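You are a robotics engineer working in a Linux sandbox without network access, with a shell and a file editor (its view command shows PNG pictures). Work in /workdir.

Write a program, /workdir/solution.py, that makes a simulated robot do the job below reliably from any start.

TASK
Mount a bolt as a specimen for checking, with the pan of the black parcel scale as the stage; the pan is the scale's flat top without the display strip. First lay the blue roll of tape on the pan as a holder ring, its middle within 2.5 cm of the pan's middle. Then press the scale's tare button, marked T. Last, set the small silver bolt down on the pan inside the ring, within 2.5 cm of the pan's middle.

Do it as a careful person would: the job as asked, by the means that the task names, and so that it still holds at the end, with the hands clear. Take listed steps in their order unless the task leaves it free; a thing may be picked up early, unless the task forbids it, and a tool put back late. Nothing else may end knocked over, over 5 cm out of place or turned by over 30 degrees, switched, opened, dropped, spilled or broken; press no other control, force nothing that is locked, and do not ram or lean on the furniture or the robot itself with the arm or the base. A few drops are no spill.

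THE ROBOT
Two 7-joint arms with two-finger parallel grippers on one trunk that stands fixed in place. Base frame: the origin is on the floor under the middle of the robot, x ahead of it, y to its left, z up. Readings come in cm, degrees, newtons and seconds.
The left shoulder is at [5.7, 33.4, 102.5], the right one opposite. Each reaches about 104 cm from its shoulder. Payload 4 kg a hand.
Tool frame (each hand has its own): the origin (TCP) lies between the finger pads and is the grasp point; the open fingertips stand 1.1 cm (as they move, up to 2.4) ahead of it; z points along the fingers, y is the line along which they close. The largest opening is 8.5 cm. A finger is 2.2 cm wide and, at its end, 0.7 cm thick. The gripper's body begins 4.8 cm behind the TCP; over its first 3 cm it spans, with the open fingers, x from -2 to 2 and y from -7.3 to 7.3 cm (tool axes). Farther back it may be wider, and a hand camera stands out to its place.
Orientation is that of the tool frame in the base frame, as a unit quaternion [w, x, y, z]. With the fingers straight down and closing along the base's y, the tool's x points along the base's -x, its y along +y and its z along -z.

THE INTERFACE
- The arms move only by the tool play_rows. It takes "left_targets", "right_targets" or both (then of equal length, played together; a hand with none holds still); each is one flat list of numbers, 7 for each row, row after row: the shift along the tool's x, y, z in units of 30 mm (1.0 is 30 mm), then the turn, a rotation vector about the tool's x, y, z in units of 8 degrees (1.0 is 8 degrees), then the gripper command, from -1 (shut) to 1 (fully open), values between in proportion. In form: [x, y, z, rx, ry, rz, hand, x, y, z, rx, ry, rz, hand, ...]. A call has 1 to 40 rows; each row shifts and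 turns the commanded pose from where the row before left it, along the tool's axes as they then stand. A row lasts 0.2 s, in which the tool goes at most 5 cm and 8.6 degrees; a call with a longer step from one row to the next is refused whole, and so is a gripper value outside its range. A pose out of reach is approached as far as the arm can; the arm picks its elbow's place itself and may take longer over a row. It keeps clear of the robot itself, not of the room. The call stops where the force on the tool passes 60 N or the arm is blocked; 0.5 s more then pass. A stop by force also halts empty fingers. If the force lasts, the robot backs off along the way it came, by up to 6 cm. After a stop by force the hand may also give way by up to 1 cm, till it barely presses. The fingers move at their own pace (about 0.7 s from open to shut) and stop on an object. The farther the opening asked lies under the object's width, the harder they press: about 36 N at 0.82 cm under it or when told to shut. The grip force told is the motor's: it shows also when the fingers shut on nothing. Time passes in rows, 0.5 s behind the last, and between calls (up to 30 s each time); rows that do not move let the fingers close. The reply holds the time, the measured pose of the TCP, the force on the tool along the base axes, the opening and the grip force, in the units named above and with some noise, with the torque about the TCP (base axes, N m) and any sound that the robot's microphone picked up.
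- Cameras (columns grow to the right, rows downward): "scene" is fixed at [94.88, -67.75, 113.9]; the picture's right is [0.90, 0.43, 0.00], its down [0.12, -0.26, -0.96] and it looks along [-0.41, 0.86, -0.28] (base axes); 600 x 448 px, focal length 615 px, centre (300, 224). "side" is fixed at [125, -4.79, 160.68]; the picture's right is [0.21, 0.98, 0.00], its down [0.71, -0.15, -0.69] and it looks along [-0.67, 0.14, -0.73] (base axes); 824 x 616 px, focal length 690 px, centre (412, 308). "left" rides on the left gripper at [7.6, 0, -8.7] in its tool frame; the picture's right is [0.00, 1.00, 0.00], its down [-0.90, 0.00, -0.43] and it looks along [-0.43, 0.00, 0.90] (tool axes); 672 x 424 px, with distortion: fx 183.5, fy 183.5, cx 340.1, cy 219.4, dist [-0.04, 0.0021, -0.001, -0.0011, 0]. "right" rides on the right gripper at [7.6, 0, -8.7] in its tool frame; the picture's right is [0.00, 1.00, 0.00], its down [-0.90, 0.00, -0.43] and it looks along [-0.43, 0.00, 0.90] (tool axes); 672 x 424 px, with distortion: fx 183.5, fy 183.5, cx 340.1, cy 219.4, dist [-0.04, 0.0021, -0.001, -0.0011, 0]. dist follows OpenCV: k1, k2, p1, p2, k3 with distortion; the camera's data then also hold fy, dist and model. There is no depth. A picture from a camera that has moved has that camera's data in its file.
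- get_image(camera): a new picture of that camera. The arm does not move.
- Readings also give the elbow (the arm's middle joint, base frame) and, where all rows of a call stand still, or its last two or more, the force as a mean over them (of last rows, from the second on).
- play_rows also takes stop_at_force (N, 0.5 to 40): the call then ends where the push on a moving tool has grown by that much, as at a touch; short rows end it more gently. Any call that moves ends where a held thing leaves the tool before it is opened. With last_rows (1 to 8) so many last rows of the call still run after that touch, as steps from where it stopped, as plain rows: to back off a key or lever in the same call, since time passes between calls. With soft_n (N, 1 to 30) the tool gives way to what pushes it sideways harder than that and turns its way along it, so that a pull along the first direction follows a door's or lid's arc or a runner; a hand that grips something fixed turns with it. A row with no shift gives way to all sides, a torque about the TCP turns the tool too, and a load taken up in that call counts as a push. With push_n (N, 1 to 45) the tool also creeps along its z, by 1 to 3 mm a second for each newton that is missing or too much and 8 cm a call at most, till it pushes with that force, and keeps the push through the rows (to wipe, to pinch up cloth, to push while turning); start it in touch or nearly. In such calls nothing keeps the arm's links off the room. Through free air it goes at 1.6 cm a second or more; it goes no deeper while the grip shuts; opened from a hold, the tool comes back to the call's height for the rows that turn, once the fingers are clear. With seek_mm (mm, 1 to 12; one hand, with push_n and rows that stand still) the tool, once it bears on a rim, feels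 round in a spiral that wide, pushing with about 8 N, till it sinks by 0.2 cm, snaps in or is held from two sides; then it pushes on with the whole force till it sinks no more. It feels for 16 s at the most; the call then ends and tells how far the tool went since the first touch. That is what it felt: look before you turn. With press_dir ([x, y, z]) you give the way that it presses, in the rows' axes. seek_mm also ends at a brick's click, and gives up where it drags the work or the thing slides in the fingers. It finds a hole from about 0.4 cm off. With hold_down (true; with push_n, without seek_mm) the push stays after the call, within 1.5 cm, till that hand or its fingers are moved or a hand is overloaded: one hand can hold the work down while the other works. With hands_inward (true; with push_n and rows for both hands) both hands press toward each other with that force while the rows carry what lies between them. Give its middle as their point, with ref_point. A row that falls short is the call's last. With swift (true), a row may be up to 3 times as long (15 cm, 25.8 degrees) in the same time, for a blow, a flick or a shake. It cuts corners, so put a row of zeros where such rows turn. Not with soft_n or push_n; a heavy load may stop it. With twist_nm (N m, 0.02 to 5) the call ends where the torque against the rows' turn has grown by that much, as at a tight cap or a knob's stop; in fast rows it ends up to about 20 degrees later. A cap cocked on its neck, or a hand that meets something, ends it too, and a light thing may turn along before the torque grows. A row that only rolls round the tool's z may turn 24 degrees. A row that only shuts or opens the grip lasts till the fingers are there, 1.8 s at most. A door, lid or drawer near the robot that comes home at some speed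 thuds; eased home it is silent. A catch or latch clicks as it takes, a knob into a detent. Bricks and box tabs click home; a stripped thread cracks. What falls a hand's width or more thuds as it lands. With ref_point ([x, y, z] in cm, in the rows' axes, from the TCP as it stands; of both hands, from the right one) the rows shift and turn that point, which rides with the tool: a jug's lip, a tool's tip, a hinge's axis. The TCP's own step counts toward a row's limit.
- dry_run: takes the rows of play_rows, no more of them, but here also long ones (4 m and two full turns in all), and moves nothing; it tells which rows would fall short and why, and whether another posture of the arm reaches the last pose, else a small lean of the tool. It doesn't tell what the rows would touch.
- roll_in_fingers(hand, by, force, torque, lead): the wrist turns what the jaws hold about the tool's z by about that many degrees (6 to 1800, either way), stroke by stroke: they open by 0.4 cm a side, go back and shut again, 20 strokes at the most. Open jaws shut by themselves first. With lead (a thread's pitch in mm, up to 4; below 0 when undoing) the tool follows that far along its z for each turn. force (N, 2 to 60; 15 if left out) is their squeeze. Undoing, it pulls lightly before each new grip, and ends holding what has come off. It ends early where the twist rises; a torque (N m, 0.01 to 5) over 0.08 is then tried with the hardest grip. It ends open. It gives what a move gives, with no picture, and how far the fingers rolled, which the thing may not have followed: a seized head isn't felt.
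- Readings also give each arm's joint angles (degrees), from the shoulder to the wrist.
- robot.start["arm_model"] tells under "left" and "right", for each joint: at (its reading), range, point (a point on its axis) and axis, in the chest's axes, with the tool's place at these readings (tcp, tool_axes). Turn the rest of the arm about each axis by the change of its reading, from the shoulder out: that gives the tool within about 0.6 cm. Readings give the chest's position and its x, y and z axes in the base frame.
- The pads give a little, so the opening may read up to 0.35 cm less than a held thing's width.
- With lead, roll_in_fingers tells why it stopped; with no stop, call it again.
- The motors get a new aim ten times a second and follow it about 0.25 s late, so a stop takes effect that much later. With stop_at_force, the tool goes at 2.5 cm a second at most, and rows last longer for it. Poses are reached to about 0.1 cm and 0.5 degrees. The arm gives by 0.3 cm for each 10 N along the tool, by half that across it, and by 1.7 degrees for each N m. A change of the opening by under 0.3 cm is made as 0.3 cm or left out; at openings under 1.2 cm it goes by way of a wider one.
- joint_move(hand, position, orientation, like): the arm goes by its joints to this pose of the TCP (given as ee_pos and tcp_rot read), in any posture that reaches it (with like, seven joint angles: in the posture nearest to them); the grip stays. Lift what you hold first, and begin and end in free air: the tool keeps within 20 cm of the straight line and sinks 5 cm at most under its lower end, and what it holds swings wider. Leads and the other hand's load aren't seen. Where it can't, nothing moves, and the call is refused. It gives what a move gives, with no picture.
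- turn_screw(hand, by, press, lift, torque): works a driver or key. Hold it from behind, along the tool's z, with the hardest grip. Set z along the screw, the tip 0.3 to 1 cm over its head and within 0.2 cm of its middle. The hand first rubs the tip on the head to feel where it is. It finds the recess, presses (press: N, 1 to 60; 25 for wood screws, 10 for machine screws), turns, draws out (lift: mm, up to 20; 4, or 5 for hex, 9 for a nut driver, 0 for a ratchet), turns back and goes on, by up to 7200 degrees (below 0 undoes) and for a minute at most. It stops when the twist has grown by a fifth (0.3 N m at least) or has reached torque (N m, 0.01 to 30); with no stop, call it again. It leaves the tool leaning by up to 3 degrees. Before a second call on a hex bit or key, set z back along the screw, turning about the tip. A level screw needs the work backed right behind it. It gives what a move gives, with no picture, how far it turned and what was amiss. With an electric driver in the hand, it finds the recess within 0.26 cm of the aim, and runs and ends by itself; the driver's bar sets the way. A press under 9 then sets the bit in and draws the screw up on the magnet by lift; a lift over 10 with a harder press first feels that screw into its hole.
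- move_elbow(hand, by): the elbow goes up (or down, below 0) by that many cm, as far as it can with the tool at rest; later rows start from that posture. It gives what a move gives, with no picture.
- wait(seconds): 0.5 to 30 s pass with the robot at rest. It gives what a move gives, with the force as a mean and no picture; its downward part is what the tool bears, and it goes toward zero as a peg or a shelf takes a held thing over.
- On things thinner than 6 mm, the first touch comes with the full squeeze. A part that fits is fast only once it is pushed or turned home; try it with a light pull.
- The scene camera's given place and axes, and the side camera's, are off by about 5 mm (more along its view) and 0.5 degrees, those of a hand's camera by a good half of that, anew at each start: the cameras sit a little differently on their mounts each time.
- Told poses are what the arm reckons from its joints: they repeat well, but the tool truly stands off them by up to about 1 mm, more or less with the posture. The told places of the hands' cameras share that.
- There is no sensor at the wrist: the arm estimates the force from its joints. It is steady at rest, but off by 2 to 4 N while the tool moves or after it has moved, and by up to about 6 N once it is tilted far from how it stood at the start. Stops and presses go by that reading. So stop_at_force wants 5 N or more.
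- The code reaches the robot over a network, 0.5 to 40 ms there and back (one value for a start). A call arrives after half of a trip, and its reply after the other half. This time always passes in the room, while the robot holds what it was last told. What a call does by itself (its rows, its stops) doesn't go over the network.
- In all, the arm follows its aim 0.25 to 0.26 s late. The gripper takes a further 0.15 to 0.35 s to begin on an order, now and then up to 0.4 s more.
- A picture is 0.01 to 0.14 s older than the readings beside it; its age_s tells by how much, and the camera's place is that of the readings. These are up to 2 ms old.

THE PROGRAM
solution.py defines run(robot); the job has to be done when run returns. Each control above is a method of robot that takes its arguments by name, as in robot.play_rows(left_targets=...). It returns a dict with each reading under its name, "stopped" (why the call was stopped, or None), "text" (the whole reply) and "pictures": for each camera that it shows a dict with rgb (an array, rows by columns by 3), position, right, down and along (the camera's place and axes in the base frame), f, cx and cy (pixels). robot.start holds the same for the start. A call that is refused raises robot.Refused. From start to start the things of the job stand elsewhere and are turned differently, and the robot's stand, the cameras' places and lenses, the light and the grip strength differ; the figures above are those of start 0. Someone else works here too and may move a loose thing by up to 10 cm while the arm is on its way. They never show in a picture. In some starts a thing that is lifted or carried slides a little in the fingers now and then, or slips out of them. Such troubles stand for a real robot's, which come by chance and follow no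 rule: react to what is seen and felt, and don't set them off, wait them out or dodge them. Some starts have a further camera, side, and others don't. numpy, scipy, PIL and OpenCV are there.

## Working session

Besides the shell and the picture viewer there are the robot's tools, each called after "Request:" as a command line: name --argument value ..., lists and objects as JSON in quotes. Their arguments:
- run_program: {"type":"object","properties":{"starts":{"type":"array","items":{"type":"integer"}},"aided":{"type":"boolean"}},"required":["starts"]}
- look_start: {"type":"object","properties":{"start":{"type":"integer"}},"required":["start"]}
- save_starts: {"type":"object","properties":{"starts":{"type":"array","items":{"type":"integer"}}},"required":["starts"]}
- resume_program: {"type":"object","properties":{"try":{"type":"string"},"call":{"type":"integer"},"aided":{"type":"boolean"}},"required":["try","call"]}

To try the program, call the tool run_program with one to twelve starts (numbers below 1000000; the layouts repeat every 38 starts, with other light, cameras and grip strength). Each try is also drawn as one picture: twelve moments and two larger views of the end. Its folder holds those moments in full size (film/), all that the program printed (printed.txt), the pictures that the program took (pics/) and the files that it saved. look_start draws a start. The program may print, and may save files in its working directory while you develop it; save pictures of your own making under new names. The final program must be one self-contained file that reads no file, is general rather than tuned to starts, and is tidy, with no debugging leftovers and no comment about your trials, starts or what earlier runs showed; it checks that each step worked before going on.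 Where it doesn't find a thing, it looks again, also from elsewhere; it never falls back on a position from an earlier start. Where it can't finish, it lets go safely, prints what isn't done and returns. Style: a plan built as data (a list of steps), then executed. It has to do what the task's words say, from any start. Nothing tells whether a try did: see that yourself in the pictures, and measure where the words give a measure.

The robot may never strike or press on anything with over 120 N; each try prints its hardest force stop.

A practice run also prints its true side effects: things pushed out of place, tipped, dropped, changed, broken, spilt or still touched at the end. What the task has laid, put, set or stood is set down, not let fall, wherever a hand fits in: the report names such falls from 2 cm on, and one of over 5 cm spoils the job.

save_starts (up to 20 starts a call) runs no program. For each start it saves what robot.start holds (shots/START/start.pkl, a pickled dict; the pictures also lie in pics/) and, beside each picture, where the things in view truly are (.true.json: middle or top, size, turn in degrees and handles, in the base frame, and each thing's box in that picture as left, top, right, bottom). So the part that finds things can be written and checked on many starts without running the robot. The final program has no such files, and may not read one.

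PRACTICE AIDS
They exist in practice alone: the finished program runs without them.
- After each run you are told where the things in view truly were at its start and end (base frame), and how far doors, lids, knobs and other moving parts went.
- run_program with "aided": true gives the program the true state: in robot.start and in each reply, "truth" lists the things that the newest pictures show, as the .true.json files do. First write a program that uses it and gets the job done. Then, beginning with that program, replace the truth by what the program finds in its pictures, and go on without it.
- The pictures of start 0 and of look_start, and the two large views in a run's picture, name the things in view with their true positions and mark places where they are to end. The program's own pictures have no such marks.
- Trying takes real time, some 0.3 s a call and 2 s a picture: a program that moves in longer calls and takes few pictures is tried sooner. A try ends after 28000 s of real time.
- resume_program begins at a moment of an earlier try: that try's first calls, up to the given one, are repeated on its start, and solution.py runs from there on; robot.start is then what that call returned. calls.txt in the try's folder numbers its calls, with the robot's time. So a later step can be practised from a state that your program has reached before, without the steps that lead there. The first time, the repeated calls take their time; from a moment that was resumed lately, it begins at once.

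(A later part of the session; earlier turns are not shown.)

```bash
cd /workdir && cat dev/build.sh && dev/build.sh && wc -l solution.py && cat solution.py | sed -n 1,420p
```

```text
#!/bin/bash
cd /workdir; cat src/*.py > solution.py; for f in "$@"; do cat dev/$f.py >> solution.py; done; python -m py_compile solution.py && wc -l solution.py
1209 solution.py
1209 solution.py
"""Lay the tape roll on the scale's pan, tare the scale, set the bolt inside the ring.

Lengths are in cm, angles in degrees, places in the base frame.
"""
from collections import Counter
from contextlib import suppress
from dataclasses import dataclass, replace
from functools import cached_property, partial
from itertools import product
from typing import Callable

import cv2
import numpy as np
from scipy import ndimage
from scipy.spatial.transform import Rotation, Slerp

UP = np.array([0.0, 0.0, 1.0])
OPEN = 8.5
PAD_HALF_WIDTH, PAD_THICKNESS, PAD_LENGTH = 1.1, 0.7, 3.7
PAD_SHOWS_AT = np.array([-0.06, 0.0, -0.2])  # the pads' rounded edges show this far from their corners
REACH_MIDDLE, REACH_HALF_SIZE = np.array([72.0, 0.0, 0.0]), (36, 54)  # the area that is searched
CLEAR_HEIGHT = 10.0  # above the table, for an empty hand's travel
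WOOD_TINT = 0.2


def heading(angle):
    return np.array([np.cos(np.radians(angle)), np.sin(np.radians(angle)), 0.0])


def circle(count):
    """Level unit vectors all the way round."""
    return np.array([heading(a) for a in np.arange(count) * 360 / count])


def apart(a, b):
    """The level distance between two places."""
    return float(np.hypot(a[0] - b[0], a[1] - b[1]))


def tip_ahead(opening):
    """How far the fingertips stand ahead of the TCP; they swing on links as they close."""
    return np.sqrt(5.67 ** 2 - (opening / 2 - 0.55) ** 2) - 3.2


# ---------------------------------------------------------------- pictures

class View:
    """A picture from a hand's camera, with the pose and opening of that hand."""

    def __init__(self, picture, tcp, tool, opening, mount_error=(0.0, 0.0, 0.0)):
        self.rgb = np.asarray(picture["rgb"], np.float32)
        self.tcp, self.tool, self.opening = tcp, tool, opening
        self.position = np.asarray(picture["position"], float) + tool @ mount_error
        self.axes = np.array([picture["right"], picture["down"], picture["along"]], float)
        self.focal = np.array([picture["f"], picture.get("fy", picture["f"])], float)
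        self.centre = np.array([picture["cx"], picture["cy"]], float) - 0.5
        self.dist = np.asarray(picture.get("dist", np.zeros(5)), float)

    def pixels(self, points):
        local = (np.asarray(points, float) - self.position) @ self.axes.T
        depth = np.maximum(local[..., 2], 1e-3)
        x, y = (np.clip(local[..., i] / depth, -2.6, 2.6) for i in (0, 1))
        k1, k2, p1, p2, k3 = self.dist
        r = x * x + y * y
        radial = 1 + r * (k1 + r * (k2 + r * k3))
        bent = [x * radial + 2 * p1 * x * y + p2 * (r + 2 * x * x),
                y * radial + 2 * p2 * x * y + p1 * (r + 2 * y * y)]
        return np.stack(bent, -1) * self.focal + self.centre

    def sample(self, image, points):
        return sample(image, self.pixels(points))

    def shows(self, points):
        """The share of these points that is in the picture and not behind the gripper."""
        return float(np.mean(self.sample(self.clear, points) > 0.99))

    def grain(self, point):
        """The size of a pixel at this place."""
        return np.linalg.norm(point - self.position) / self.focal[0]

    def cover(self, points, margin=0):
        """The pixels within the hull of these points, widened by a margin."""
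        mask = np.zeros(self.rgb.shape[:2], np.uint8)
        hull = cv2.convexHull(np.round(self.pixels(points)).astype(np.int32))
        cv2.fillConvexPoly(mask, hull, 1)
        if margin:
            cv2.polylines(mask, [hull], True, 1, 2 * margin)
        return mask > 0

    @cached_property
    def clear(self):
        """1 where the picture shows the room, 0 where it shows the gripper."""
        y, z = self.opening / 2, tip_ahead(self.opening)
        pad = [(y, z), (y + PAD_THICKNESS, z), (y + 1.2, z - 1.4), (y + 1.3, z - 3.8), (y, z - 3.8)]
        links = [(y, z - 3.8), (y + 2.8, z - 4.1), (7.3, -6.6), (7.3, -9.0), (0.0, -7.0)]
        body = [(0.0, -4.8), (4.0, -4.8), (4.0, -9.0), (0.0, -9.0)]
        hidden = np.zeros(self.rgb.shape[:2], bool)
        for profile, half_width in ((pad, PAD_HALF_WIDTH), (links, 1.3), (body, 1.8)):
            for side in (-1, 1):
                corners = [(x, side * a, b) for a, b in profile for x in (-half_width, half_width)]
                hidden |= self.cover(self.tcp + np.array(corners) @ self.tool.T, 2)
        return (~hidden).astype(np.float32)

    @cached_property
    def warm(self):
        """Red over blue: high on wood, about zero on grey things, low on the tape."""
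        return self.rgb[..., 0] - self.rgb[..., 2]

    @cached_property
    def tint(self):
        """The same as a share of the brightness, so that shadows don't count."""
        return self.warm / (self.rgb[..., 0] + self.rgb[..., 2] + 10)

    @cached_property
    def grey(self):
        return self.rgb.mean(-1)


def sample(image, pixels):
    """Interpolates an image at an array of (column, row); zero outside of it."""
    grid = np.asarray(pixels, np.float32)
    values = cv2.remap(image, grid.reshape(len(grid), -1, 2), None, cv2.INTER_LINEAR)
    return values.reshape(grid.shape[:-1] + image.shape[2:])


def plane(middle, half_size, step, yaw=0.0):
    """A level grid of places round a middle."""
    a, b = (np.arange(-round(h / step), round(h / step) + 1) * step for h in half_size)
    return middle + a[:, None, None] * heading(yaw) + b[None, :, None] * heading(yaw + 90)


def correlate(image, template, method=cv2.TM_CCORR):
    """Template matching, with the result at the template's middle."""
    rows, columns = (n // 2 for n in template.shape)
    padded = cv2.copyMakeBorder(image.astype(np.float32), rows, rows, columns, columns, cv2.BORDER_CONSTANT)
    return cv2.matchTemplate(padded, template.astype(np.float32), method)


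def zone_mean(image, usable, zone):
    """The mean over a zone round each place; nan where too little of that zone is usable."""
    count = correlate(usable, zone)
    return correlate(image, zone) / np.where(count > 0.35 * zone.sum(), count, np.nan)


def peaks(score, spacing, least):
    """The local maxima, best first."""
    found = np.argwhere((score == ndimage.maximum_filter(score, spacing)) & (score > least))
    return sorted(map(tuple, found), key=lambda i: -score[i])


def fit_edges(view, image, usable, outline, guess, firmness, reaches):
    """Fits a shape to the edges in an image that rises outward across them.

    usable: the mask of the pixels that count.
    outline(values): points on the shape's edge, and the directions along it and away from the shape.
    firmness: how strongly each value is held to the guess.
    reaches: how many pixels to search across the edge, round by round.
    Returns the values, the share of the visible edge that fits and the share that is visible.
    """
    guess = np.array(guess, float)
    values, holding = guess.copy(), np.diag(np.asarray(firmness, float))
    for reach in reaches:
        points, directions = outline(values)
        at, across = view.pixels(points), edge_normals(view, points, directions)
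        offsets = np.arange(-reach - 2, reach + 2.1, 0.5)
        rays = at[:, None] + offsets[:, None] * across[:, None]
        rise = ndimage.gaussian_filter1d(sample(image, rays), 1.4, axis=1, order=1) * 2
        rise *= ndimage.minimum_filter1d(sample(usable, rays), 7, axis=1) > 0.99
        best = np.argmax(rise[:, 3:-3] / (1 + (offsets[3:-3] / (reach + 1)) ** 2), axis=1) + 3
        before, top, after = (rise[np.arange(len(at)), best + i] for i in (-1, 0, 1))
        between = np.clip((after - before) / np.maximum(4 * top - 2 * before - 2 * after, 1e-6), -1, 1)
        misses, found = offsets[best] + 0.5 * between, top > 4
        moved = [view.pixels(outline(values + nudge)[0]) for nudge in np.eye(len(values)) * 1e-3]
        slopes = np.stack([((m - at) * across).sum(1) * 1e3 for m in moved], 1)
        step = np.zeros(len(values))
        for limit in (1.5 * reach, reach, max(0.6 * reach, 1.5)):
            weight = found * np.clip(1 - ((misses - slopes @ step) / limit) ** 2, 0, 1) ** 2
            weighted = slopes.T * weight
            step = np.linalg.solve(weighted @ slopes + holding, weighted @ misses + holding @ (guess - values))
        values = values + step
    visible = sample(usable, rays[:, len(offsets) // 2 + np.array([-4, 4])]).min(1) > 0.99
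    fitting = found & visible & (np.abs(misses - slopes @ step) < 1.3)
    return values, fitting.sum() / max(visible.sum(), 1), visible.mean()


def edge_normals(view, points, directions):
    """Unit directions in the picture across an edge, from those along it and away from the shape."""
    at = view.pixels(points)
    along, away = (view.pixels(points + 0.01 * d) - at for d in directions)
    across = along[:, ::-1] * (1, -1)
    across *= np.where((across * away).sum(1) < 0, -1, 1)[:, None]
    return across / np.maximum(np.linalg.norm(across, axis=1, keepdims=True), 1e-9)


def mount_error(view, backdrop):
    """How far a hand's camera stands from its told place (tool axes), judged by the open finger pads.

    backdrop: an image from that camera in which the pads stand dark against what is behind them.
    """
    x, y, z = PAD_HALF_WIDTH, view.opening / 2, tip_ahead(view.opening)
    edges = [((x, y + 0.2, z), (x, y + PAD_THICKNESS - 0.15, z), (0, 0, 1), 6),
             ((x - 0.3, y, z), (0.3 - x, y, z), (0, -1, 0), 8),
             ((-x, y, z - 0.4), (-x, y, z - PAD_LENGTH + 0.4), (0, -1, 0), 10),
             ((x, y + PAD_THICKNESS, z - 0.2), (x, y + PAD_THICKNESS, z - 0.8), (0, 1, 0), 4)]
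    rows = np.array([np.array([p, np.subtract(b, a), away]) * (1, side, 1)
                     for a, b, away, count in edges for p in np.linspace(a, b, count) for side in (-1, 1)])
    points, *directions = (rows[:, i] @ view.tool.T for i in range(3))
    points += view.tcp + view.tool @ PAD_SHOWS_AT

    shifts = np.stack(np.meshgrid(*[np.arange(-1.1, 1.11, 0.1)] * 3), -1).reshape(-1, 3)
    at = view.pixels(points - (shifts @ view.tool.T)[:, None])
    across = 1.5 * edge_normals(view, points, directions)
    contrast = np.clip(sample(backdrop, at + across) - sample(backdrop, at - across), -60, 60).sum(1)
    error, share, _ = fit_edges(view, backdrop, np.ones_like(backdrop),
                                lambda shift: (points - view.tool @ shift, directions),
                                shifts[np.argmax(contrast)], [1, 1, 1], (2, 2))
    return error if share > 0.4 else np.zeros(3)


# ---------------------------------------------------------------- the ring

@dataclass
class Ring:
    """The roll of tape, given by the middle of its top face and that face's slopes."""
    top: np.ndarray
    slope: np.ndarray

    OUTER, CORE, HOLE, HEIGHT = 5.6, 4.1, 3.8, 2.5

    @property
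    def axes(self):
        return Rotation.from_rotvec([self.slope[1], -self.slope[0], 0]).as_matrix()

    @property
    def place(self):
        return self.top - self.HEIGHT * self.axes[:, 2]

    @property
    def lean(self):
        return float(np.degrees(np.hypot(*self.slope)))

    @property
    def is_level(self):
        return self.lean < 4

    def is_like(self, other):
        return np.linalg.norm(self.top - other.top) < 0.6 and np.hypot(*(self.slope - other.slope)) < 0.1

    def rim(self, radius, down=0.0):
        return self.top + (circle(48) * radius - down * UP) @ self.axes.T

    def hides(self, view):
        """The pixels that show the roll."""
        body = view.cover(np.vstack([self.rim(self.OUTER), self.rim(self.OUTER, self.HEIGHT)]), 2)
        hole = view.cover(self.rim(self.HOLE - 0.2)) & view.cover(self.rim(self.HOLE - 0.2, self.HEIGHT))
        return body & ~hole

    def depth(self, points):
        """How deep these points lie in the roll; below zero outside of it."""
        local = (points - self.top) @ self.axes
        radius = np.hypot(local[:, 0], local[:, 1])
        return np.minimum.reduce([self.OUTER - radius, radius - self.HOLE, -local[:, 2]])


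def fit_ring(view, guess, scale=None, reaches=(6, 3, 2, 2)):
    """Fits the edges of the blue top face. Given the scale, a roll that lies flat is set on the pan or the table."""
    sight = view.position - guess.top
    without_wall = circle(48) @ sight - Ring.OUTER < 0.1 * sight[2]  # where the outer wall isn't seen

    def outline(values):
        ring = Ring(values[:3], values[3:])
        spokes = circle(48) @ ring.axes.T
        away = np.vstack([-spokes, spokes[without_wall]])
        points = ring.top + np.vstack([spokes * Ring.CORE, spokes[without_wall] * Ring.OUTER])
        return points, (np.cross(ring.axes[:, 2], away), away)

    fit = partial(fit_edges, view, view.warm, view.clear, outline)
    values, share, visible = fit([*guess.top, *guess.slope], [1, 1, 2, 100, 100], reaches)
    if share < 0.7 or visible < 0.35:
        return None
    ring = Ring(values[:3], values[3:])
    if scale and ring.lean < 7:
        rise = scale.level_at(ring.top) - ring.place[2]
        top = ring.top + (view.position - ring.top) * rise / (view.position - ring.top)[2]
        flat, flat_share, _ = fit([*top, 0, 0], [1, 1, 1e7, 1e9, 1e9], (2, 2))
        if flat_share > share - 0.1 or ring.lean < 2.5 and abs(rise) < 0.3:
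            return Ring(flat[:3], np.zeros(2))
    return ring


def find_ring(view, scale):
    """Searches the whole table for a blue ring."""
    step = 0.4
    radius = np.linalg.norm(plane(np.zeros(3), (7.2, 7.2), step), axis=-1)
    zones = [(4.3 < radius) & (radius < 5.4), radius < 3.2, (6.2 < radius) & (radius < 7.2)]
    candidates = []
    for level in (scale.place[2], scale.top[2]):
        grid = plane(REACH_MIDDLE + (level + Ring.HEIGHT) * UP, REACH_HALF_SIZE, step)
        usable = view.sample(view.clear, grid)
        blue = np.clip(-view.sample(view.warm, grid) / 50, 0, 1) * usable
        band, hole, around = (zone_mean(blue, usable, zone) for zone in zones)
        score = np.nan_to_num(band - hole - 0.5 * around, nan=-1)
        candidates += [(score[i], grid[i]) for i in peaks(score, 9, 0.2)[:3]]
    for _, top in sorted(candidates, key=lambda candidate: -candidate[0]):
        ring = fit_ring(view, Ring(top, np.zeros(2)), scale, (9, 6, 4, 3, 2, 2))
        if ring:
            return ring
    return None


# ---------------------------------------------------------------- the scale

@dataclass
class Scale:
    """The scale, given by the middle of its top and the heading from its display to its far end."""
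    top: np.ndarray
    yaw: float

    HALF_LENGTH, HALF_WIDTH, CORNER, RIM, HEIGHT = 10.9, 8.4, 2.0, 0.3, 1.8
    STRIP, BUTTON_HEIGHT = 3.6, 0.3
    DISPLAY_AT, DISPLAY_HALF_SIZE = -8.6, (1.25, 3.1)
    LOGO_AT, LOGO_HALF_SIZE = 9.1, (0.6, 2.3)

    def at(self, along, across=0.0):
        return self.top + along * heading(self.yaw) + across * heading(self.yaw + 90)

    @property
    def pan(self):
        return self.at(self.STRIP / 2)

    @property
    def place(self):
        return self.top - self.HEIGHT * UP

    def is_near(self, other):
        return apart(self.top, other.top) < 12 and heading(self.yaw) @ heading(other.yaw) > 0.9

    def inside(self, points):
        """How far within the outline these points lie, seen from above; below zero outside of it."""
        local = np.abs((points - self.top) @ np.array([heading(self.yaw), heading(self.yaw + 90)]).T)
        beyond = local - (self.HALF_LENGTH - self.CORNER, self.HALF_WIDTH - self.CORNER)
        return self.CORNER - np.linalg.norm(np.maximum(beyond, 0), axis=-1) - np.minimum(beyond.max(-1), 0)

    def level_at(self, place):
        return self.top[2] if self.inside(place) > 0 else self.place[2]

    def depth(self, points):
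        return np.minimum(self.inside(points), self.top[2] - points[:, 2])

    def edge(self):
        """Points round the top's outline, and the outward direction at each."""
        long, wide = self.HALF_LENGTH - self.CORNER, self.HALF_WIDTH - self.CORNER
        corners = [self.at(long, -wide), self.at(long, wide), self.at(-long, wide), self.at(-long, -wide)]
        pairs = []
        for k in range(4):
            end = corners[(k + 1) % 4]
            pairs += [(p, heading(self.yaw + 90 * k)) for p in np.linspace(corners[k], end, 14)]
            pairs += [(end, heading(self.yaw + 90 * k + turn)) for turn in (22.5, 45, 67.5)]
        points, away = map(np.array, zip(*pairs))
        return points + self.CORNER * away, away


def fit_scale(view, guess, ring=None, reaches=(5, 3, 2)):
    """Fits the scale's outline against the table. Its height is only told by a view of nearly all of it."""
    rim, outward = guess.edge()
    facing = ((view.position - rim) * outward).sum(1) > 0

    def outline(values):
        points, away = Scale(values[:3], values[3]).edge()
        return points - Scale.RIM * UP * facing[:, None], (np.cross(UP, away), away)

    usable = view.clear * ~ring.hides(view) if ring else view.clear
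    firmness = [5, 5, 2 if view.shows(rim) > 0.9 else 2000, 1]
    values, share, visible = fit_edges(view, view.warm, usable, outline, [*guess.top, guess.yaw], firmness, reaches)
    return Scale(values[:3], values[3]) if share > 0.7 and visible > 0.3 else None


def table_height(views):
    """The level at which the pictures from two places agree best."""
    def agreement(height):
        grid = plane(REACH_MIDDLE + height * UP, REACH_HALF_SIZE, 0.8)
        both = np.all([v.sample(v.clear, grid) > 0.99 for v in views], axis=0)
        first, second = (v.sample(v.tint, grid) for v in views)
        first, second = ((image - cv2.blur(image, (15, 15)))[both] for image in (first, second))
        return first @ second / (np.linalg.norm(first) * np.linalg.norm(second) + 1e-6)

    return max(np.arange(60.0, 98.0, 0.5), key=agreement)


def find_scale(view, table, ring=None, before=None):
    """Searches the whole table for the scale's shape. Its display, or how it stood before, tells its front."""
    step = 0.6
    grid = plane(REACH_MIDDLE + (table + Scale.HEIGHT) * UP, REACH_HALF_SIZE, step)
    usable = view.sample(view.clear, grid)
    wood = view.sample(view.clear * (view.tint > WOOD_TINT), grid)
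    patch = plane(np.zeros(3), (15, 15), step)
    candidates = []
    for yaw in np.arange(0.0, 180.0, 6.0):
        inside = Scale(np.zeros(3), yaw).inside(patch)
        within = zone_mean(wood, usable, (0.3 < inside) & (inside < 4))
        around = zone_mean(wood, usable, (-2.5 < inside) & (inside < -0.5))
        score = np.nan_to_num(around - within, nan=-1)
        candidates += [(score[i], grid[i], yaw) for i in peaks(score, 9, 0.45)[:1]]
    for _, top, yaw in sorted(candidates, key=lambda candidate: -candidate[0])[:6]:
        fitted = fit_scale(view, Scale(top, yaw), ring, (8, 5, 3, 2, 2))
        if fitted:
            either_way = (fitted, Scale(fitted.top, fitted.yaw - 180))
            for scale in sorted(either_way, key=partial(display_contrast, view), reverse=True):
                if display_contrast(view, scale) > 15 or before and scale.is_near(before):
                    return scale
    return None


def display_patch(view, scale, margin):
    """The display as seen from straight above, 0.1 cm a pixel, or None if it isn't all in view."""
    grid = plane(scale.at(Scale.DISPLAY_AT), np.add(Scale.DISPLAY_HALF_SIZE, margin), 0.1, scale.yaw)
    return view.sample(view.grey, grid) if view.sample(view.clear, grid).min() > 0.99 else None


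def display_contrast(view, scale):
```

```bash
cd /workdir && sed -n 420,830p solution.py
```

```text
def display_contrast(view, scale):
    """How much lighter the display's ends and long sides are than the casing beside them."""
    patch = display_patch(view, scale, 0.6)
    if patch is None:
        return 0.0
    sides = (patch, patch[::-1], patch.T, patch.T[::-1])
    return min(np.median(side[9:12, 12:-12]) - np.median(side[:3, 12:-12]) for side in sides)


def reading_width(view, scale):
    """How wide the writing on the display is, or None if it can't be made out."""
    patch = display_patch(view, scale, -0.25)
    if patch is None:
        return None
    paper = ndimage.grey_closing(patch, size=(1, 17), mode="nearest")
    ink = np.sort(1 - patch / np.maximum(paper, 1), axis=0)[-8:].mean(0)
    if ink.max() < 0.15:
        return None
    return 0.1 * np.ptp(np.flatnonzero(ink > 0.5 * ink.max()))


def find_button(view, scale):
    """The top of the button that is marked T, looked for all along the display strip."""
    step = 0.06
    grid = plane(scale.at(Scale.DISPLAY_AT) + Scale.BUTTON_HEIGHT * UP, (1.6, Scale.HALF_WIDTH - 0.8), step, scale.yaw)
    along, across, _ = np.moveaxis(plane(np.zeros(3), (0.6, 0.6), step), -1, 0)
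    letter = (np.abs(along) < 0.45) & (np.abs(across) < np.where(along > 0.27, 0.38, 0.1))
    blur = 0.8 * view.grain(scale.at(Scale.DISPLAY_AT)) / step
    template = cv2.GaussianBlur(letter.astype(np.float32), (0, 0), blur)
    picture = view.sample(view.grey, grid)
    match = correlate(picture, template, cv2.TM_CCOEFF_NORMED)
    brightness = correlate(picture, template, cv2.TM_CCOEFF) / (template.size * template.var())
    beside_display = np.abs((grid - scale.top) @ heading(scale.yaw + 90)) > Scale.DISPLAY_HALF_SIZE[1] + 1
    match *= beside_display & (brightness > 30) & (view.sample(view.clear, grid) > 0.99)
    best = np.unravel_index(np.argmax(match), match.shape)
    return grid[best] if match[best] > 0.75 else None


# ---------------------------------------------------------------- the bolt

@dataclass
class Bolt:
    """The bolt, given by the place under its middle. It stands on its head, or lies toward a heading."""
    place: np.ndarray
    lying: float = None

    LENGTH, HEAD_LENGTH, HEAD_RADIUS, SHAFT_RADIUS = 2.0, 0.4, 0.55, 0.3

    def is_like(self, other):
        if self.lying is None or other.lying is None:
            same_way = self.lying is other.lying
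        else:
            same_way = abs(heading(self.lying) @ heading(other.lying)) > 0.95
        return same_way and np.linalg.norm(self.place - other.place) < 0.6

    def parts(self):
        """Points round the head and round the shaft."""
        start, axes = self.place, np.eye(3)
        if self.lying is not None:
            start = self.place - heading(self.lying) * self.LENGTH / 2 + self.HEAD_RADIUS * UP
            axes = Rotation.from_euler("yz", [97, self.lying], degrees=True).as_matrix()
        return [start + np.vstack([circle(12) * radius + end * UP for end in ends]) @ axes.T
                for radius, ends in ((self.HEAD_RADIUS, (0, self.HEAD_LENGTH)),
                                     (self.SHAFT_RADIUS, (self.HEAD_LENGTH, self.LENGTH)))]

    def depth(self, points):
        radius, height = (self.HEAD_RADIUS, self.LENGTH) if self.lying is None else (1.1, 1.1)
        offset = points - self.place
        return np.minimum(radius - np.hypot(offset[:, 0], offset[:, 1]), height - offset[:, 2])

    def silhouette(self, view, half_size, step):
        """What a view shows of the bolt, laid on a level grid round its place."""
        middle = round(half_size / step)
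        image = np.zeros((2 * middle + 1,) * 2, np.uint8)
        for points in self.parts():
            sight = points - view.position
            shadow = view.position + sight * (self.place[2] - view.position[2]) / sight[:, 2:]
            cells = (shadow - self.place)[:, 1::-1] / step + middle
            cv2.fillConvexPoly(image, cv2.convexHull(np.round(16 * cells).astype(np.int32)), 1, shift=4)
        return cv2.GaussianBlur(image.astype(np.float32), (0, 0), view.grain(self.place) / step)


@dataclass
class Surface:
    """A level surface in one view: the pixels where it should show, and those that have its colour."""
    view: View
    level: float
    expected: np.ndarray
    plain: np.ndarray
    allowance: float = 0.0  # added to the score of a bolt here, where the surface is too narrow to show all of it

    def oddness(self, grid, step):
        """How much each place differs from the plain surface round it (0 to 1), and where that can be told."""
        colours = self.view.sample(self.view.rgb, grid)
        at_edge = np.clip(self.view.pixels(grid), 0, np.subtract(self.expected.shape[::-1], 1))
        usable = sample(np.float32(self.expected), at_edge) > 0.99
        plain = self.view.sample(np.float32(self.plain), grid) > 0.99
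        chequer = 255 * (np.indices(usable.shape).sum(0) % 2)  # as much light as dark: no pull on the median
        filled = np.where((usable & plain)[..., None], colours, chequer[..., None]).astype(np.uint8)
        ground = cv2.medianBlur(filled, 2 * round(1.7 / step) + 1).astype(np.float32)
        tint, ground_tint = ((c[..., 0] - c[..., 2]) / (c[..., 0] + c[..., 2] + 40) for c in (colours, ground))
        odd = np.hypot((tint - ground_tint) / 0.5, (colours - ground).mean(-1) / (ground.mean(-1) + 15))
        odd += cv2.dilate(plain.astype(np.uint8), np.ones((15, 15))) == 0
        return np.clip(1.15 * odd - 0.15, 0, 1) * usable, usable.astype(np.float32)


def surfaces(view, scale, ring):
    """The table, the pan and the top of the ring."""
    clear = view.clear > 0
    free = clear & ~ring.hides(view) if ring else clear
    rim, away = scale.edge()
    table = free & ~view.cover(np.vstack([rim, rim - Scale.HEIGHT * UP]), 2)
    yield Surface(view, scale.place[2], table, view.tint > WOOD_TINT)
    pan = free & view.cover(rim - 0.5 * away)
    for along, half_size in ((Scale.DISPLAY_AT, (1.4, Scale.HALF_WIDTH)), (Scale.LOGO_AT, Scale.LOGO_HALF_SIZE)):
        pan &= ~view.cover(plane(scale.at(along), half_size, 0.2, scale.yaw).reshape(-1, 3), 2)
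    yield Surface(view, scale.top[2], pan, pan)
    if ring and ring.is_level and view.shows(ring.rim(Ring.OUTER)) == 1:
        top = clear & view.cover(ring.rim(Ring.OUTER - 0.1)) & ~view.cover(ring.rim(Ring.CORE + 0.05))
        yield Surface(view, ring.top[2], top, top, 0.22)


def fit_bolt(surface, near):
    """The pose whose silhouette best explains the speck near this place, and how well it does."""
    step, half_size = 0.08, 3.6
    grid = plane(near, (5.0, 5.0), step)
    odd, usable = surface.oddness(grid, step)
    clutter = odd ** 2 + 0.015 * (1 - usable)
    best_score, best = 0.0, None
    for lying in [None, *np.arange(0.0, 360.0, 15.0)]:
        shape = Bolt(near, lying).silhouette(surface.view, half_size, step)
        surroundings = ndimage.distance_transform_edt(shape < 0.2) < 1.2 / step
        expected = np.maximum(correlate(usable, shape ** 2), 0.8 * (shape ** 2).sum())
        present = np.maximum(correlate(clutter, surroundings), 0.4 * expected)
        score = correlate(odd, shape) / np.sqrt(expected * present) * (np.linalg.norm(grid - near, axis=-1) < 2.2)
        if score.max() > best_score:
            best_score, best = score.max(), Bolt(grid[np.unravel_index(np.argmax(score), score.shape)], lying)
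    return best_score + surface.allowance, best


def find_bolt(views, scale, ring, middle=REACH_MIDDLE, half_size=REACH_HALF_SIZE):
    """Searches an area for the speck that is most like the bolt."""
    step = 0.2
    radius = np.linalg.norm(plane(np.zeros(3), (2.6, 2.6), step), axis=-1)
    fits = []
    for surface in (surface for view in views for surface in surfaces(view, scale, ring)):
        grid = plane(np.array([*middle[:2], surface.level]), half_size, step)
        odd, usable = surface.oddness(grid, step)
        spot, around = radius < 0.55, (1.6 < radius) & (radius < 2.6)
        speck = correlate(odd, spot) / spot.sum() - 2 * np.nan_to_num(zone_mean(odd, usable, around), nan=0.1)
        speck *= surface.view.sample(surface.view.clear, grid)
        fits += [fit_bolt(surface, grid[i]) for i in peaks(speck, 15, 0.1)[:4]]
    score, bolt = max(fits, key=lambda fit: fit[0], default=(0.0, None))
    return bolt if score > 0.86 else None


# ---------------------------------------------------------------- the arms

class Setback(Exception):
    """Something didn't go as planned; the step is begun anew from what is then seen."""


def tool_axes(azimuth, tilt):
    """Fingers down and leaning toward an azimuth, closing level, with the camera on the far side."""
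    lean = np.radians(tilt)
    z = np.sin(lean) * heading(azimuth) - np.cos(lean) * UP
    x = np.cos(lean) * heading(azimuth) + np.sin(lean) * UP
    return np.column_stack([x, np.cross(z, x), z])


@dataclass
class Pose:
    tcp: np.ndarray
    tool: np.ndarray

    @classmethod
    def with_corner_at(cls, corner, tool, opening):
        """The pose with the fingertips' lower edge at this place."""
        return cls(corner - tool @ (-PAD_HALF_WIDTH, 0, tip_ahead(opening)), tool)

    def shifted(self, shift):
        return Pose(self.tcp + shift, self.tool)

    def at_height(self, height):
        return self.shifted((height - self.tcp[2]) * UP)

    def gripper(self, opening):
        """Points all over the fingers and the links behind them."""
        y, z = opening / 2, tip_ahead(opening)
        sections = [(y + np.interp(back, (0, 1.4, 3.7, 4.1), (PAD_THICKNESS, 1.2, 1.3, 2.8)), z - back)
                    for back in np.arange(0, 5.0, 0.4)]
        points = [(x, side * across, ahead) for outer, ahead in sections for across in (y, outer)
                  for x in np.linspace(-PAD_HALF_WIDTH, PAD_HALF_WIDTH, 3) for side in (-1, 1)]
        return self.tcp + np.array(points) @ self.tool.T


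class Arm:
    HAND_LENGTH, REACH = 33.4, 70.5  # from the wrist to the TCP, and from the shoulder to the wrist
    CAMERA = np.array([7.6, 0.0, -8.7])
    POSTURE = [0, 10, 0, 100, 0, 40, 0]  # elbow up, wrist unwound

    def __init__(self, robot, side):
        self.robot, self.side, self.reading = robot, side, robot.start
        outward = 1 if side == "left" else -1
        self.shoulder = np.array([5.7, 33.4 * outward, 102.5])
        self.lookout = Pose(np.array([50.0, 29.0 * outward, 108.0]), tool_axes(0, 30))
        self.asked = OPEN
        self.brightest = 0.0  # each pixel's highest value so far, in the pictures with open fingers
        self.mount_error = np.zeros(3)

    @property
    def pose(self):
        w, x, y, z = self.reading[f"{self.side}_tcp_rot"]
        return Pose(np.array(self.reading[f"{self.side}_ee_pos"], float), Rotation.from_quat([x, y, z, w]).as_matrix())

    @property
    def opening(self):
        return float(self.reading[f"{self.side}_grip_width"])

    @property
    def parked(self):
        return np.linalg.norm(self.pose.tcp - self.lookout.tcp) < 1

    def azimuth(self, place):
        offset = place - self.shoulder
        return float(np.degrees(np.arctan2(offset[1], offset[0])))

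    def reaches(self, pose):
        return np.linalg.norm(pose.tcp - self.HAND_LENGTH * pose.tool[:, 2] - self.shoulder) < self.REACH

    def unwind(self):
        """Goes to the lookout, if it can, in the posture from which the whole table is reached."""
        x, y, z, w = Rotation.from_matrix(self.lookout.tool).as_quat().tolist()
        with suppress(self.robot.Refused):
            self.reading = self.robot.joint_move(hand=self.side, position=self.lookout.tcp.tolist(),
                                                 orientation=[w, x, y, z], like=self.POSTURE)

    def play(self, rows, **options):
        targets = [float(number) for row in rows for number in (*row, 2 * self.asked / OPEN - 1)]
        self.reading = self.robot.play_rows(**{f"{self.side}_targets": targets}, **options)

    def grip(self, opening):
        self.asked = min(opening, OPEN)
        self.play([np.zeros(6)])

    def rows_through(self, legs):
        rows, pose = [], self.pose
        for goal, pace in legs:
            turn = Rotation.from_matrix(pose.tool.T @ goal.tool).as_rotvec()
            shift = goal.tcp - pose.tcp
            count = int(np.ceil(max(np.linalg.norm(shift) / pace, np.degrees(np.linalg.norm(turn)) / 7.5, 0.1)))
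            for i in range(count):
                axes = pose.tool @ Rotation.from_rotvec(turn * i / count).as_matrix()
                rows.append(np.concatenate([axes.T @ shift / 3, np.degrees(turn) / 8]) / count)
            pose = goal
        return rows

    def move(self, legs, touch=None):
        """Goes in straight lines through (pose, cm a row). With touch (N), tells whether it met something."""
        for course in (legs, legs[-1:]):  # a move that begins under load ends off by what the arm had given
            rows = self.rows_through(course)
            for first in range(0, len(rows), 40):
                self.play(rows[first:first + 40], **({"stop_at_force": touch} if touch else {}))
                stopped = self.reading["stopped"]
                if stopped and touch and "left the tool" not in stopped:
                    return True
                if stopped:
                    raise Setback(stopped.split(";")[0])
            arrived = np.linalg.norm(self.pose.tcp - legs[-1][0].tcp) < 0.5
            if arrived or touch:
                return not arrived
        raise Setback(f"the {self.side} hand fell short of its aim")

    def view(self):
        """A new picture. Those with open fingers also tell how the camera sits on its mount."""
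        if self.asked > 0 and abs(self.opening - self.asked) > 0.35:
            self.grip(self.asked)
        picture, pose = self.robot.get_image(camera=self.side)["pictures"][self.side], self.pose
        if self.opening > OPEN - 0.1:
            as_told = View(picture, pose.tcp, pose.tool, self.opening)
            self.brightest = np.maximum(self.brightest, as_told.rgb[..., 0])
            self.mount_error = mount_error(as_told, self.brightest)
        return View(picture, pose.tcp, pose.tool, self.opening, self.mount_error)


# ---------------------------------------------------------------- grasps

@dataclass
class Grasp:
    """A way to take a thing. With the thing level, the hand leans by tilt; anchor is its place in tool axes."""
    arm: Arm
    pose: Pose
    tilt: float
    opening: float
    widths: tuple
    anchor: np.ndarray

    def over(self, place, tool=None):
        """The pose that has the held thing at this place."""
        tool = tool_axes(self.arm.azimuth(place), self.tilt) if tool is None else tool
        return Pose(place - tool @ self.anchor, tool)


def grasp_at(arm, thing, tool, tilt, corner, opening, widths):
    pose = Pose.with_corner_at(corner, tool, widths[0])
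    return Grasp(arm, pose, tilt, opening, widths, tool.T @ (thing.place - pose.tcp))


def ring_grasps(arm, ring, tilt):
    """Pinches of the roll's wall, one finger in the hole, each with a measure of its awkwardness."""
    lean = np.radians(tilt)
    set_back = PAD_HALF_WIDTH * np.cos(lean) - 1.0 * np.tan(lean)
    for turn, side in product((0, -20, 20, -45, 45), (1, -1)):
        azimuth = arm.azimuth(ring.place) + turn
        corner = ring.place + ring.axes @ (4.6 * side * heading(azimuth + 90) - set_back * heading(azimuth) + 0.6 * UP)
        inward = side * arm.shoulder[1] < 0
        yield (grasp_at(arm, ring, ring.axes @ tool_axes(azimuth, tilt), tilt, corner, 4.3, (1.3, 3.0)),
               0.4 * abs(turn) + 2 * inward)


def bolt_grasps(arm, bolt, tilt):
    """Pinches of a standing bolt's shaft, or of a lying one across it or end to end."""
    straight = arm.azimuth(bolt.place)
    if bolt.lying is None:
        height, set_back = 0.75, np.clip(1.1 * (45 - tilt) / 35, 0.15, 1.1)
        ways = [(turn, 3.0, (0.3, 1.4), 0) for turn in range(-90, 91, 15)]
    else:
        height, set_back = 0.15, np.clip(0.35 / np.tan(np.radians(2 * tilt)), 0.0, 0.7)
        ways = [((bolt.lying + angle + askew - straight + 180) % 360 - 180, opening, (0.3, 2.4), cost + 0.6 * abs(askew))
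                for angle, opening, cost in ((0, 3.0, 0), (180, 3.0, 0), (90, 3.9, 15), (270, 3.9, 15))
                for askew in (0, -15, 15)]
    for (turn, opening, widths, cost), narrower in product(ways, (0.0, 0.9)):
        if abs(turn) <= 90:
            azimuth = straight + turn
            corner = bolt.place + height * UP - set_back * heading(azimuth)
            yield (grasp_at(arm, bolt, tool_axes(azimuth, tilt), tilt, corner, opening - narrower, widths),
                   cost + 0.3 * abs(turn) + 10 * narrower)


def choose_grasp(arms, thing, target, obstacles):
    """The handiest grasp that reaches both the thing and its target and keeps the fingers off the obstacles."""
    grasps = ring_grasps if isinstance(thing, Ring) else bolt_grasps
    options = []
    for arm, tilt in product(arms, range(15, 52, 3)):
        for grasp, cost in grasps(arm, thing, tilt):
            ends = (grasp.pose, grasp.over(target))
            if all(arm.reaches(pose.shifted(rise * UP)) for pose in ends for rise in (0, 7)):
                fingers = grasp.pose.gripper(grasp.opening)
                overlap = max((obstacle.depth(fingers).max() for obstacle in obstacles), default=-1.0)
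                if overlap < 0:
                    distance = apart(thing.place, arm.shoulder)
                    options.append((cost + tilt + distance + 80 * max(overlap + 0.5, 0), grasp))
    return min(options, key=lambda option: option[0], default=(0, None))[1]


# ---------------------------------------------------------------- the job

def name(kind):
    return kind.__name__.lower()


class Job:
    """What is known of the table, the checks of the plan's steps and the actions that bring them about."""
    RING_TOLERANCE, BOLT_TOLERANCE = 1.8, 2.0  # the task's 2.5 cm, less what a picture may be off
    ONE_DIGIT_WIDTH = 3.3  # of the display's writing, with its unit
    PRESS_FORCES = (12, 18, 28, 40)

    def __init__(self, robot):
        self.arms = [Arm(robot, "left"), Arm(robot, "right")]
        self.arm = None  # the one that is out over the table
        self.table_heights = []  # one for each full view of the scale
        self.scale = self.ring = self.bolt = None
        self.ring_in_view = False  # whether the newest picture showed it
        self.held = self.grasp = None  # the thing in the hand, as it lay before, and how it is held
        self.set_down = set()  # the kinds of things that left the hand on purpose when last held
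        self.homes = {}  # where each kind of thing was first taken from the table
        self.tared = False
        self.failed_presses = 0

    @property
    def table(self):
        return float(np.median(self.table_heights))

    # ------------------------------------------------------------ checks

    def scale_is_found(self):
        return self.scale is not None

    def ring_is_laid(self):
        return (Ring in self.set_down and self.ring is not None and self.ring.is_level
                and apart(self.ring.place, self.scale.pan) < self.RING_TOLERANCE)

    def scale_is_tared(self):
        return self.tared and self.ring_is_laid()

    def bolt_is_on_scale(self):
        return self.bolt is not None and self.scale.inside(self.bolt.place) > 0

    def bolt_is_not_shut_in(self):
        if not self.bolt_is_on_scale() or self.ring is None or self.scale.inside(self.ring.place) < -Ring.OUTER:
            return True
        return self.scale_is_tared() and self.bolt_is_set() or self.plan_grasp(self.bolt, self.bolt.place) is not None

    def bolt_waits_its_turn(self):
        return self.scale_is_tared() or not self.bolt_is_on_scale()

    def bolt_is_set(self):
        return (Bolt in self.set_down and self.bolt_is_on_scale() and self.ring is not None
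                and apart(self.bolt.place, self.scale.pan) < self.BOLT_TOLERANCE
                and apart(self.bolt.place, self.ring.place) < Ring.HOLE - 0.8)
```

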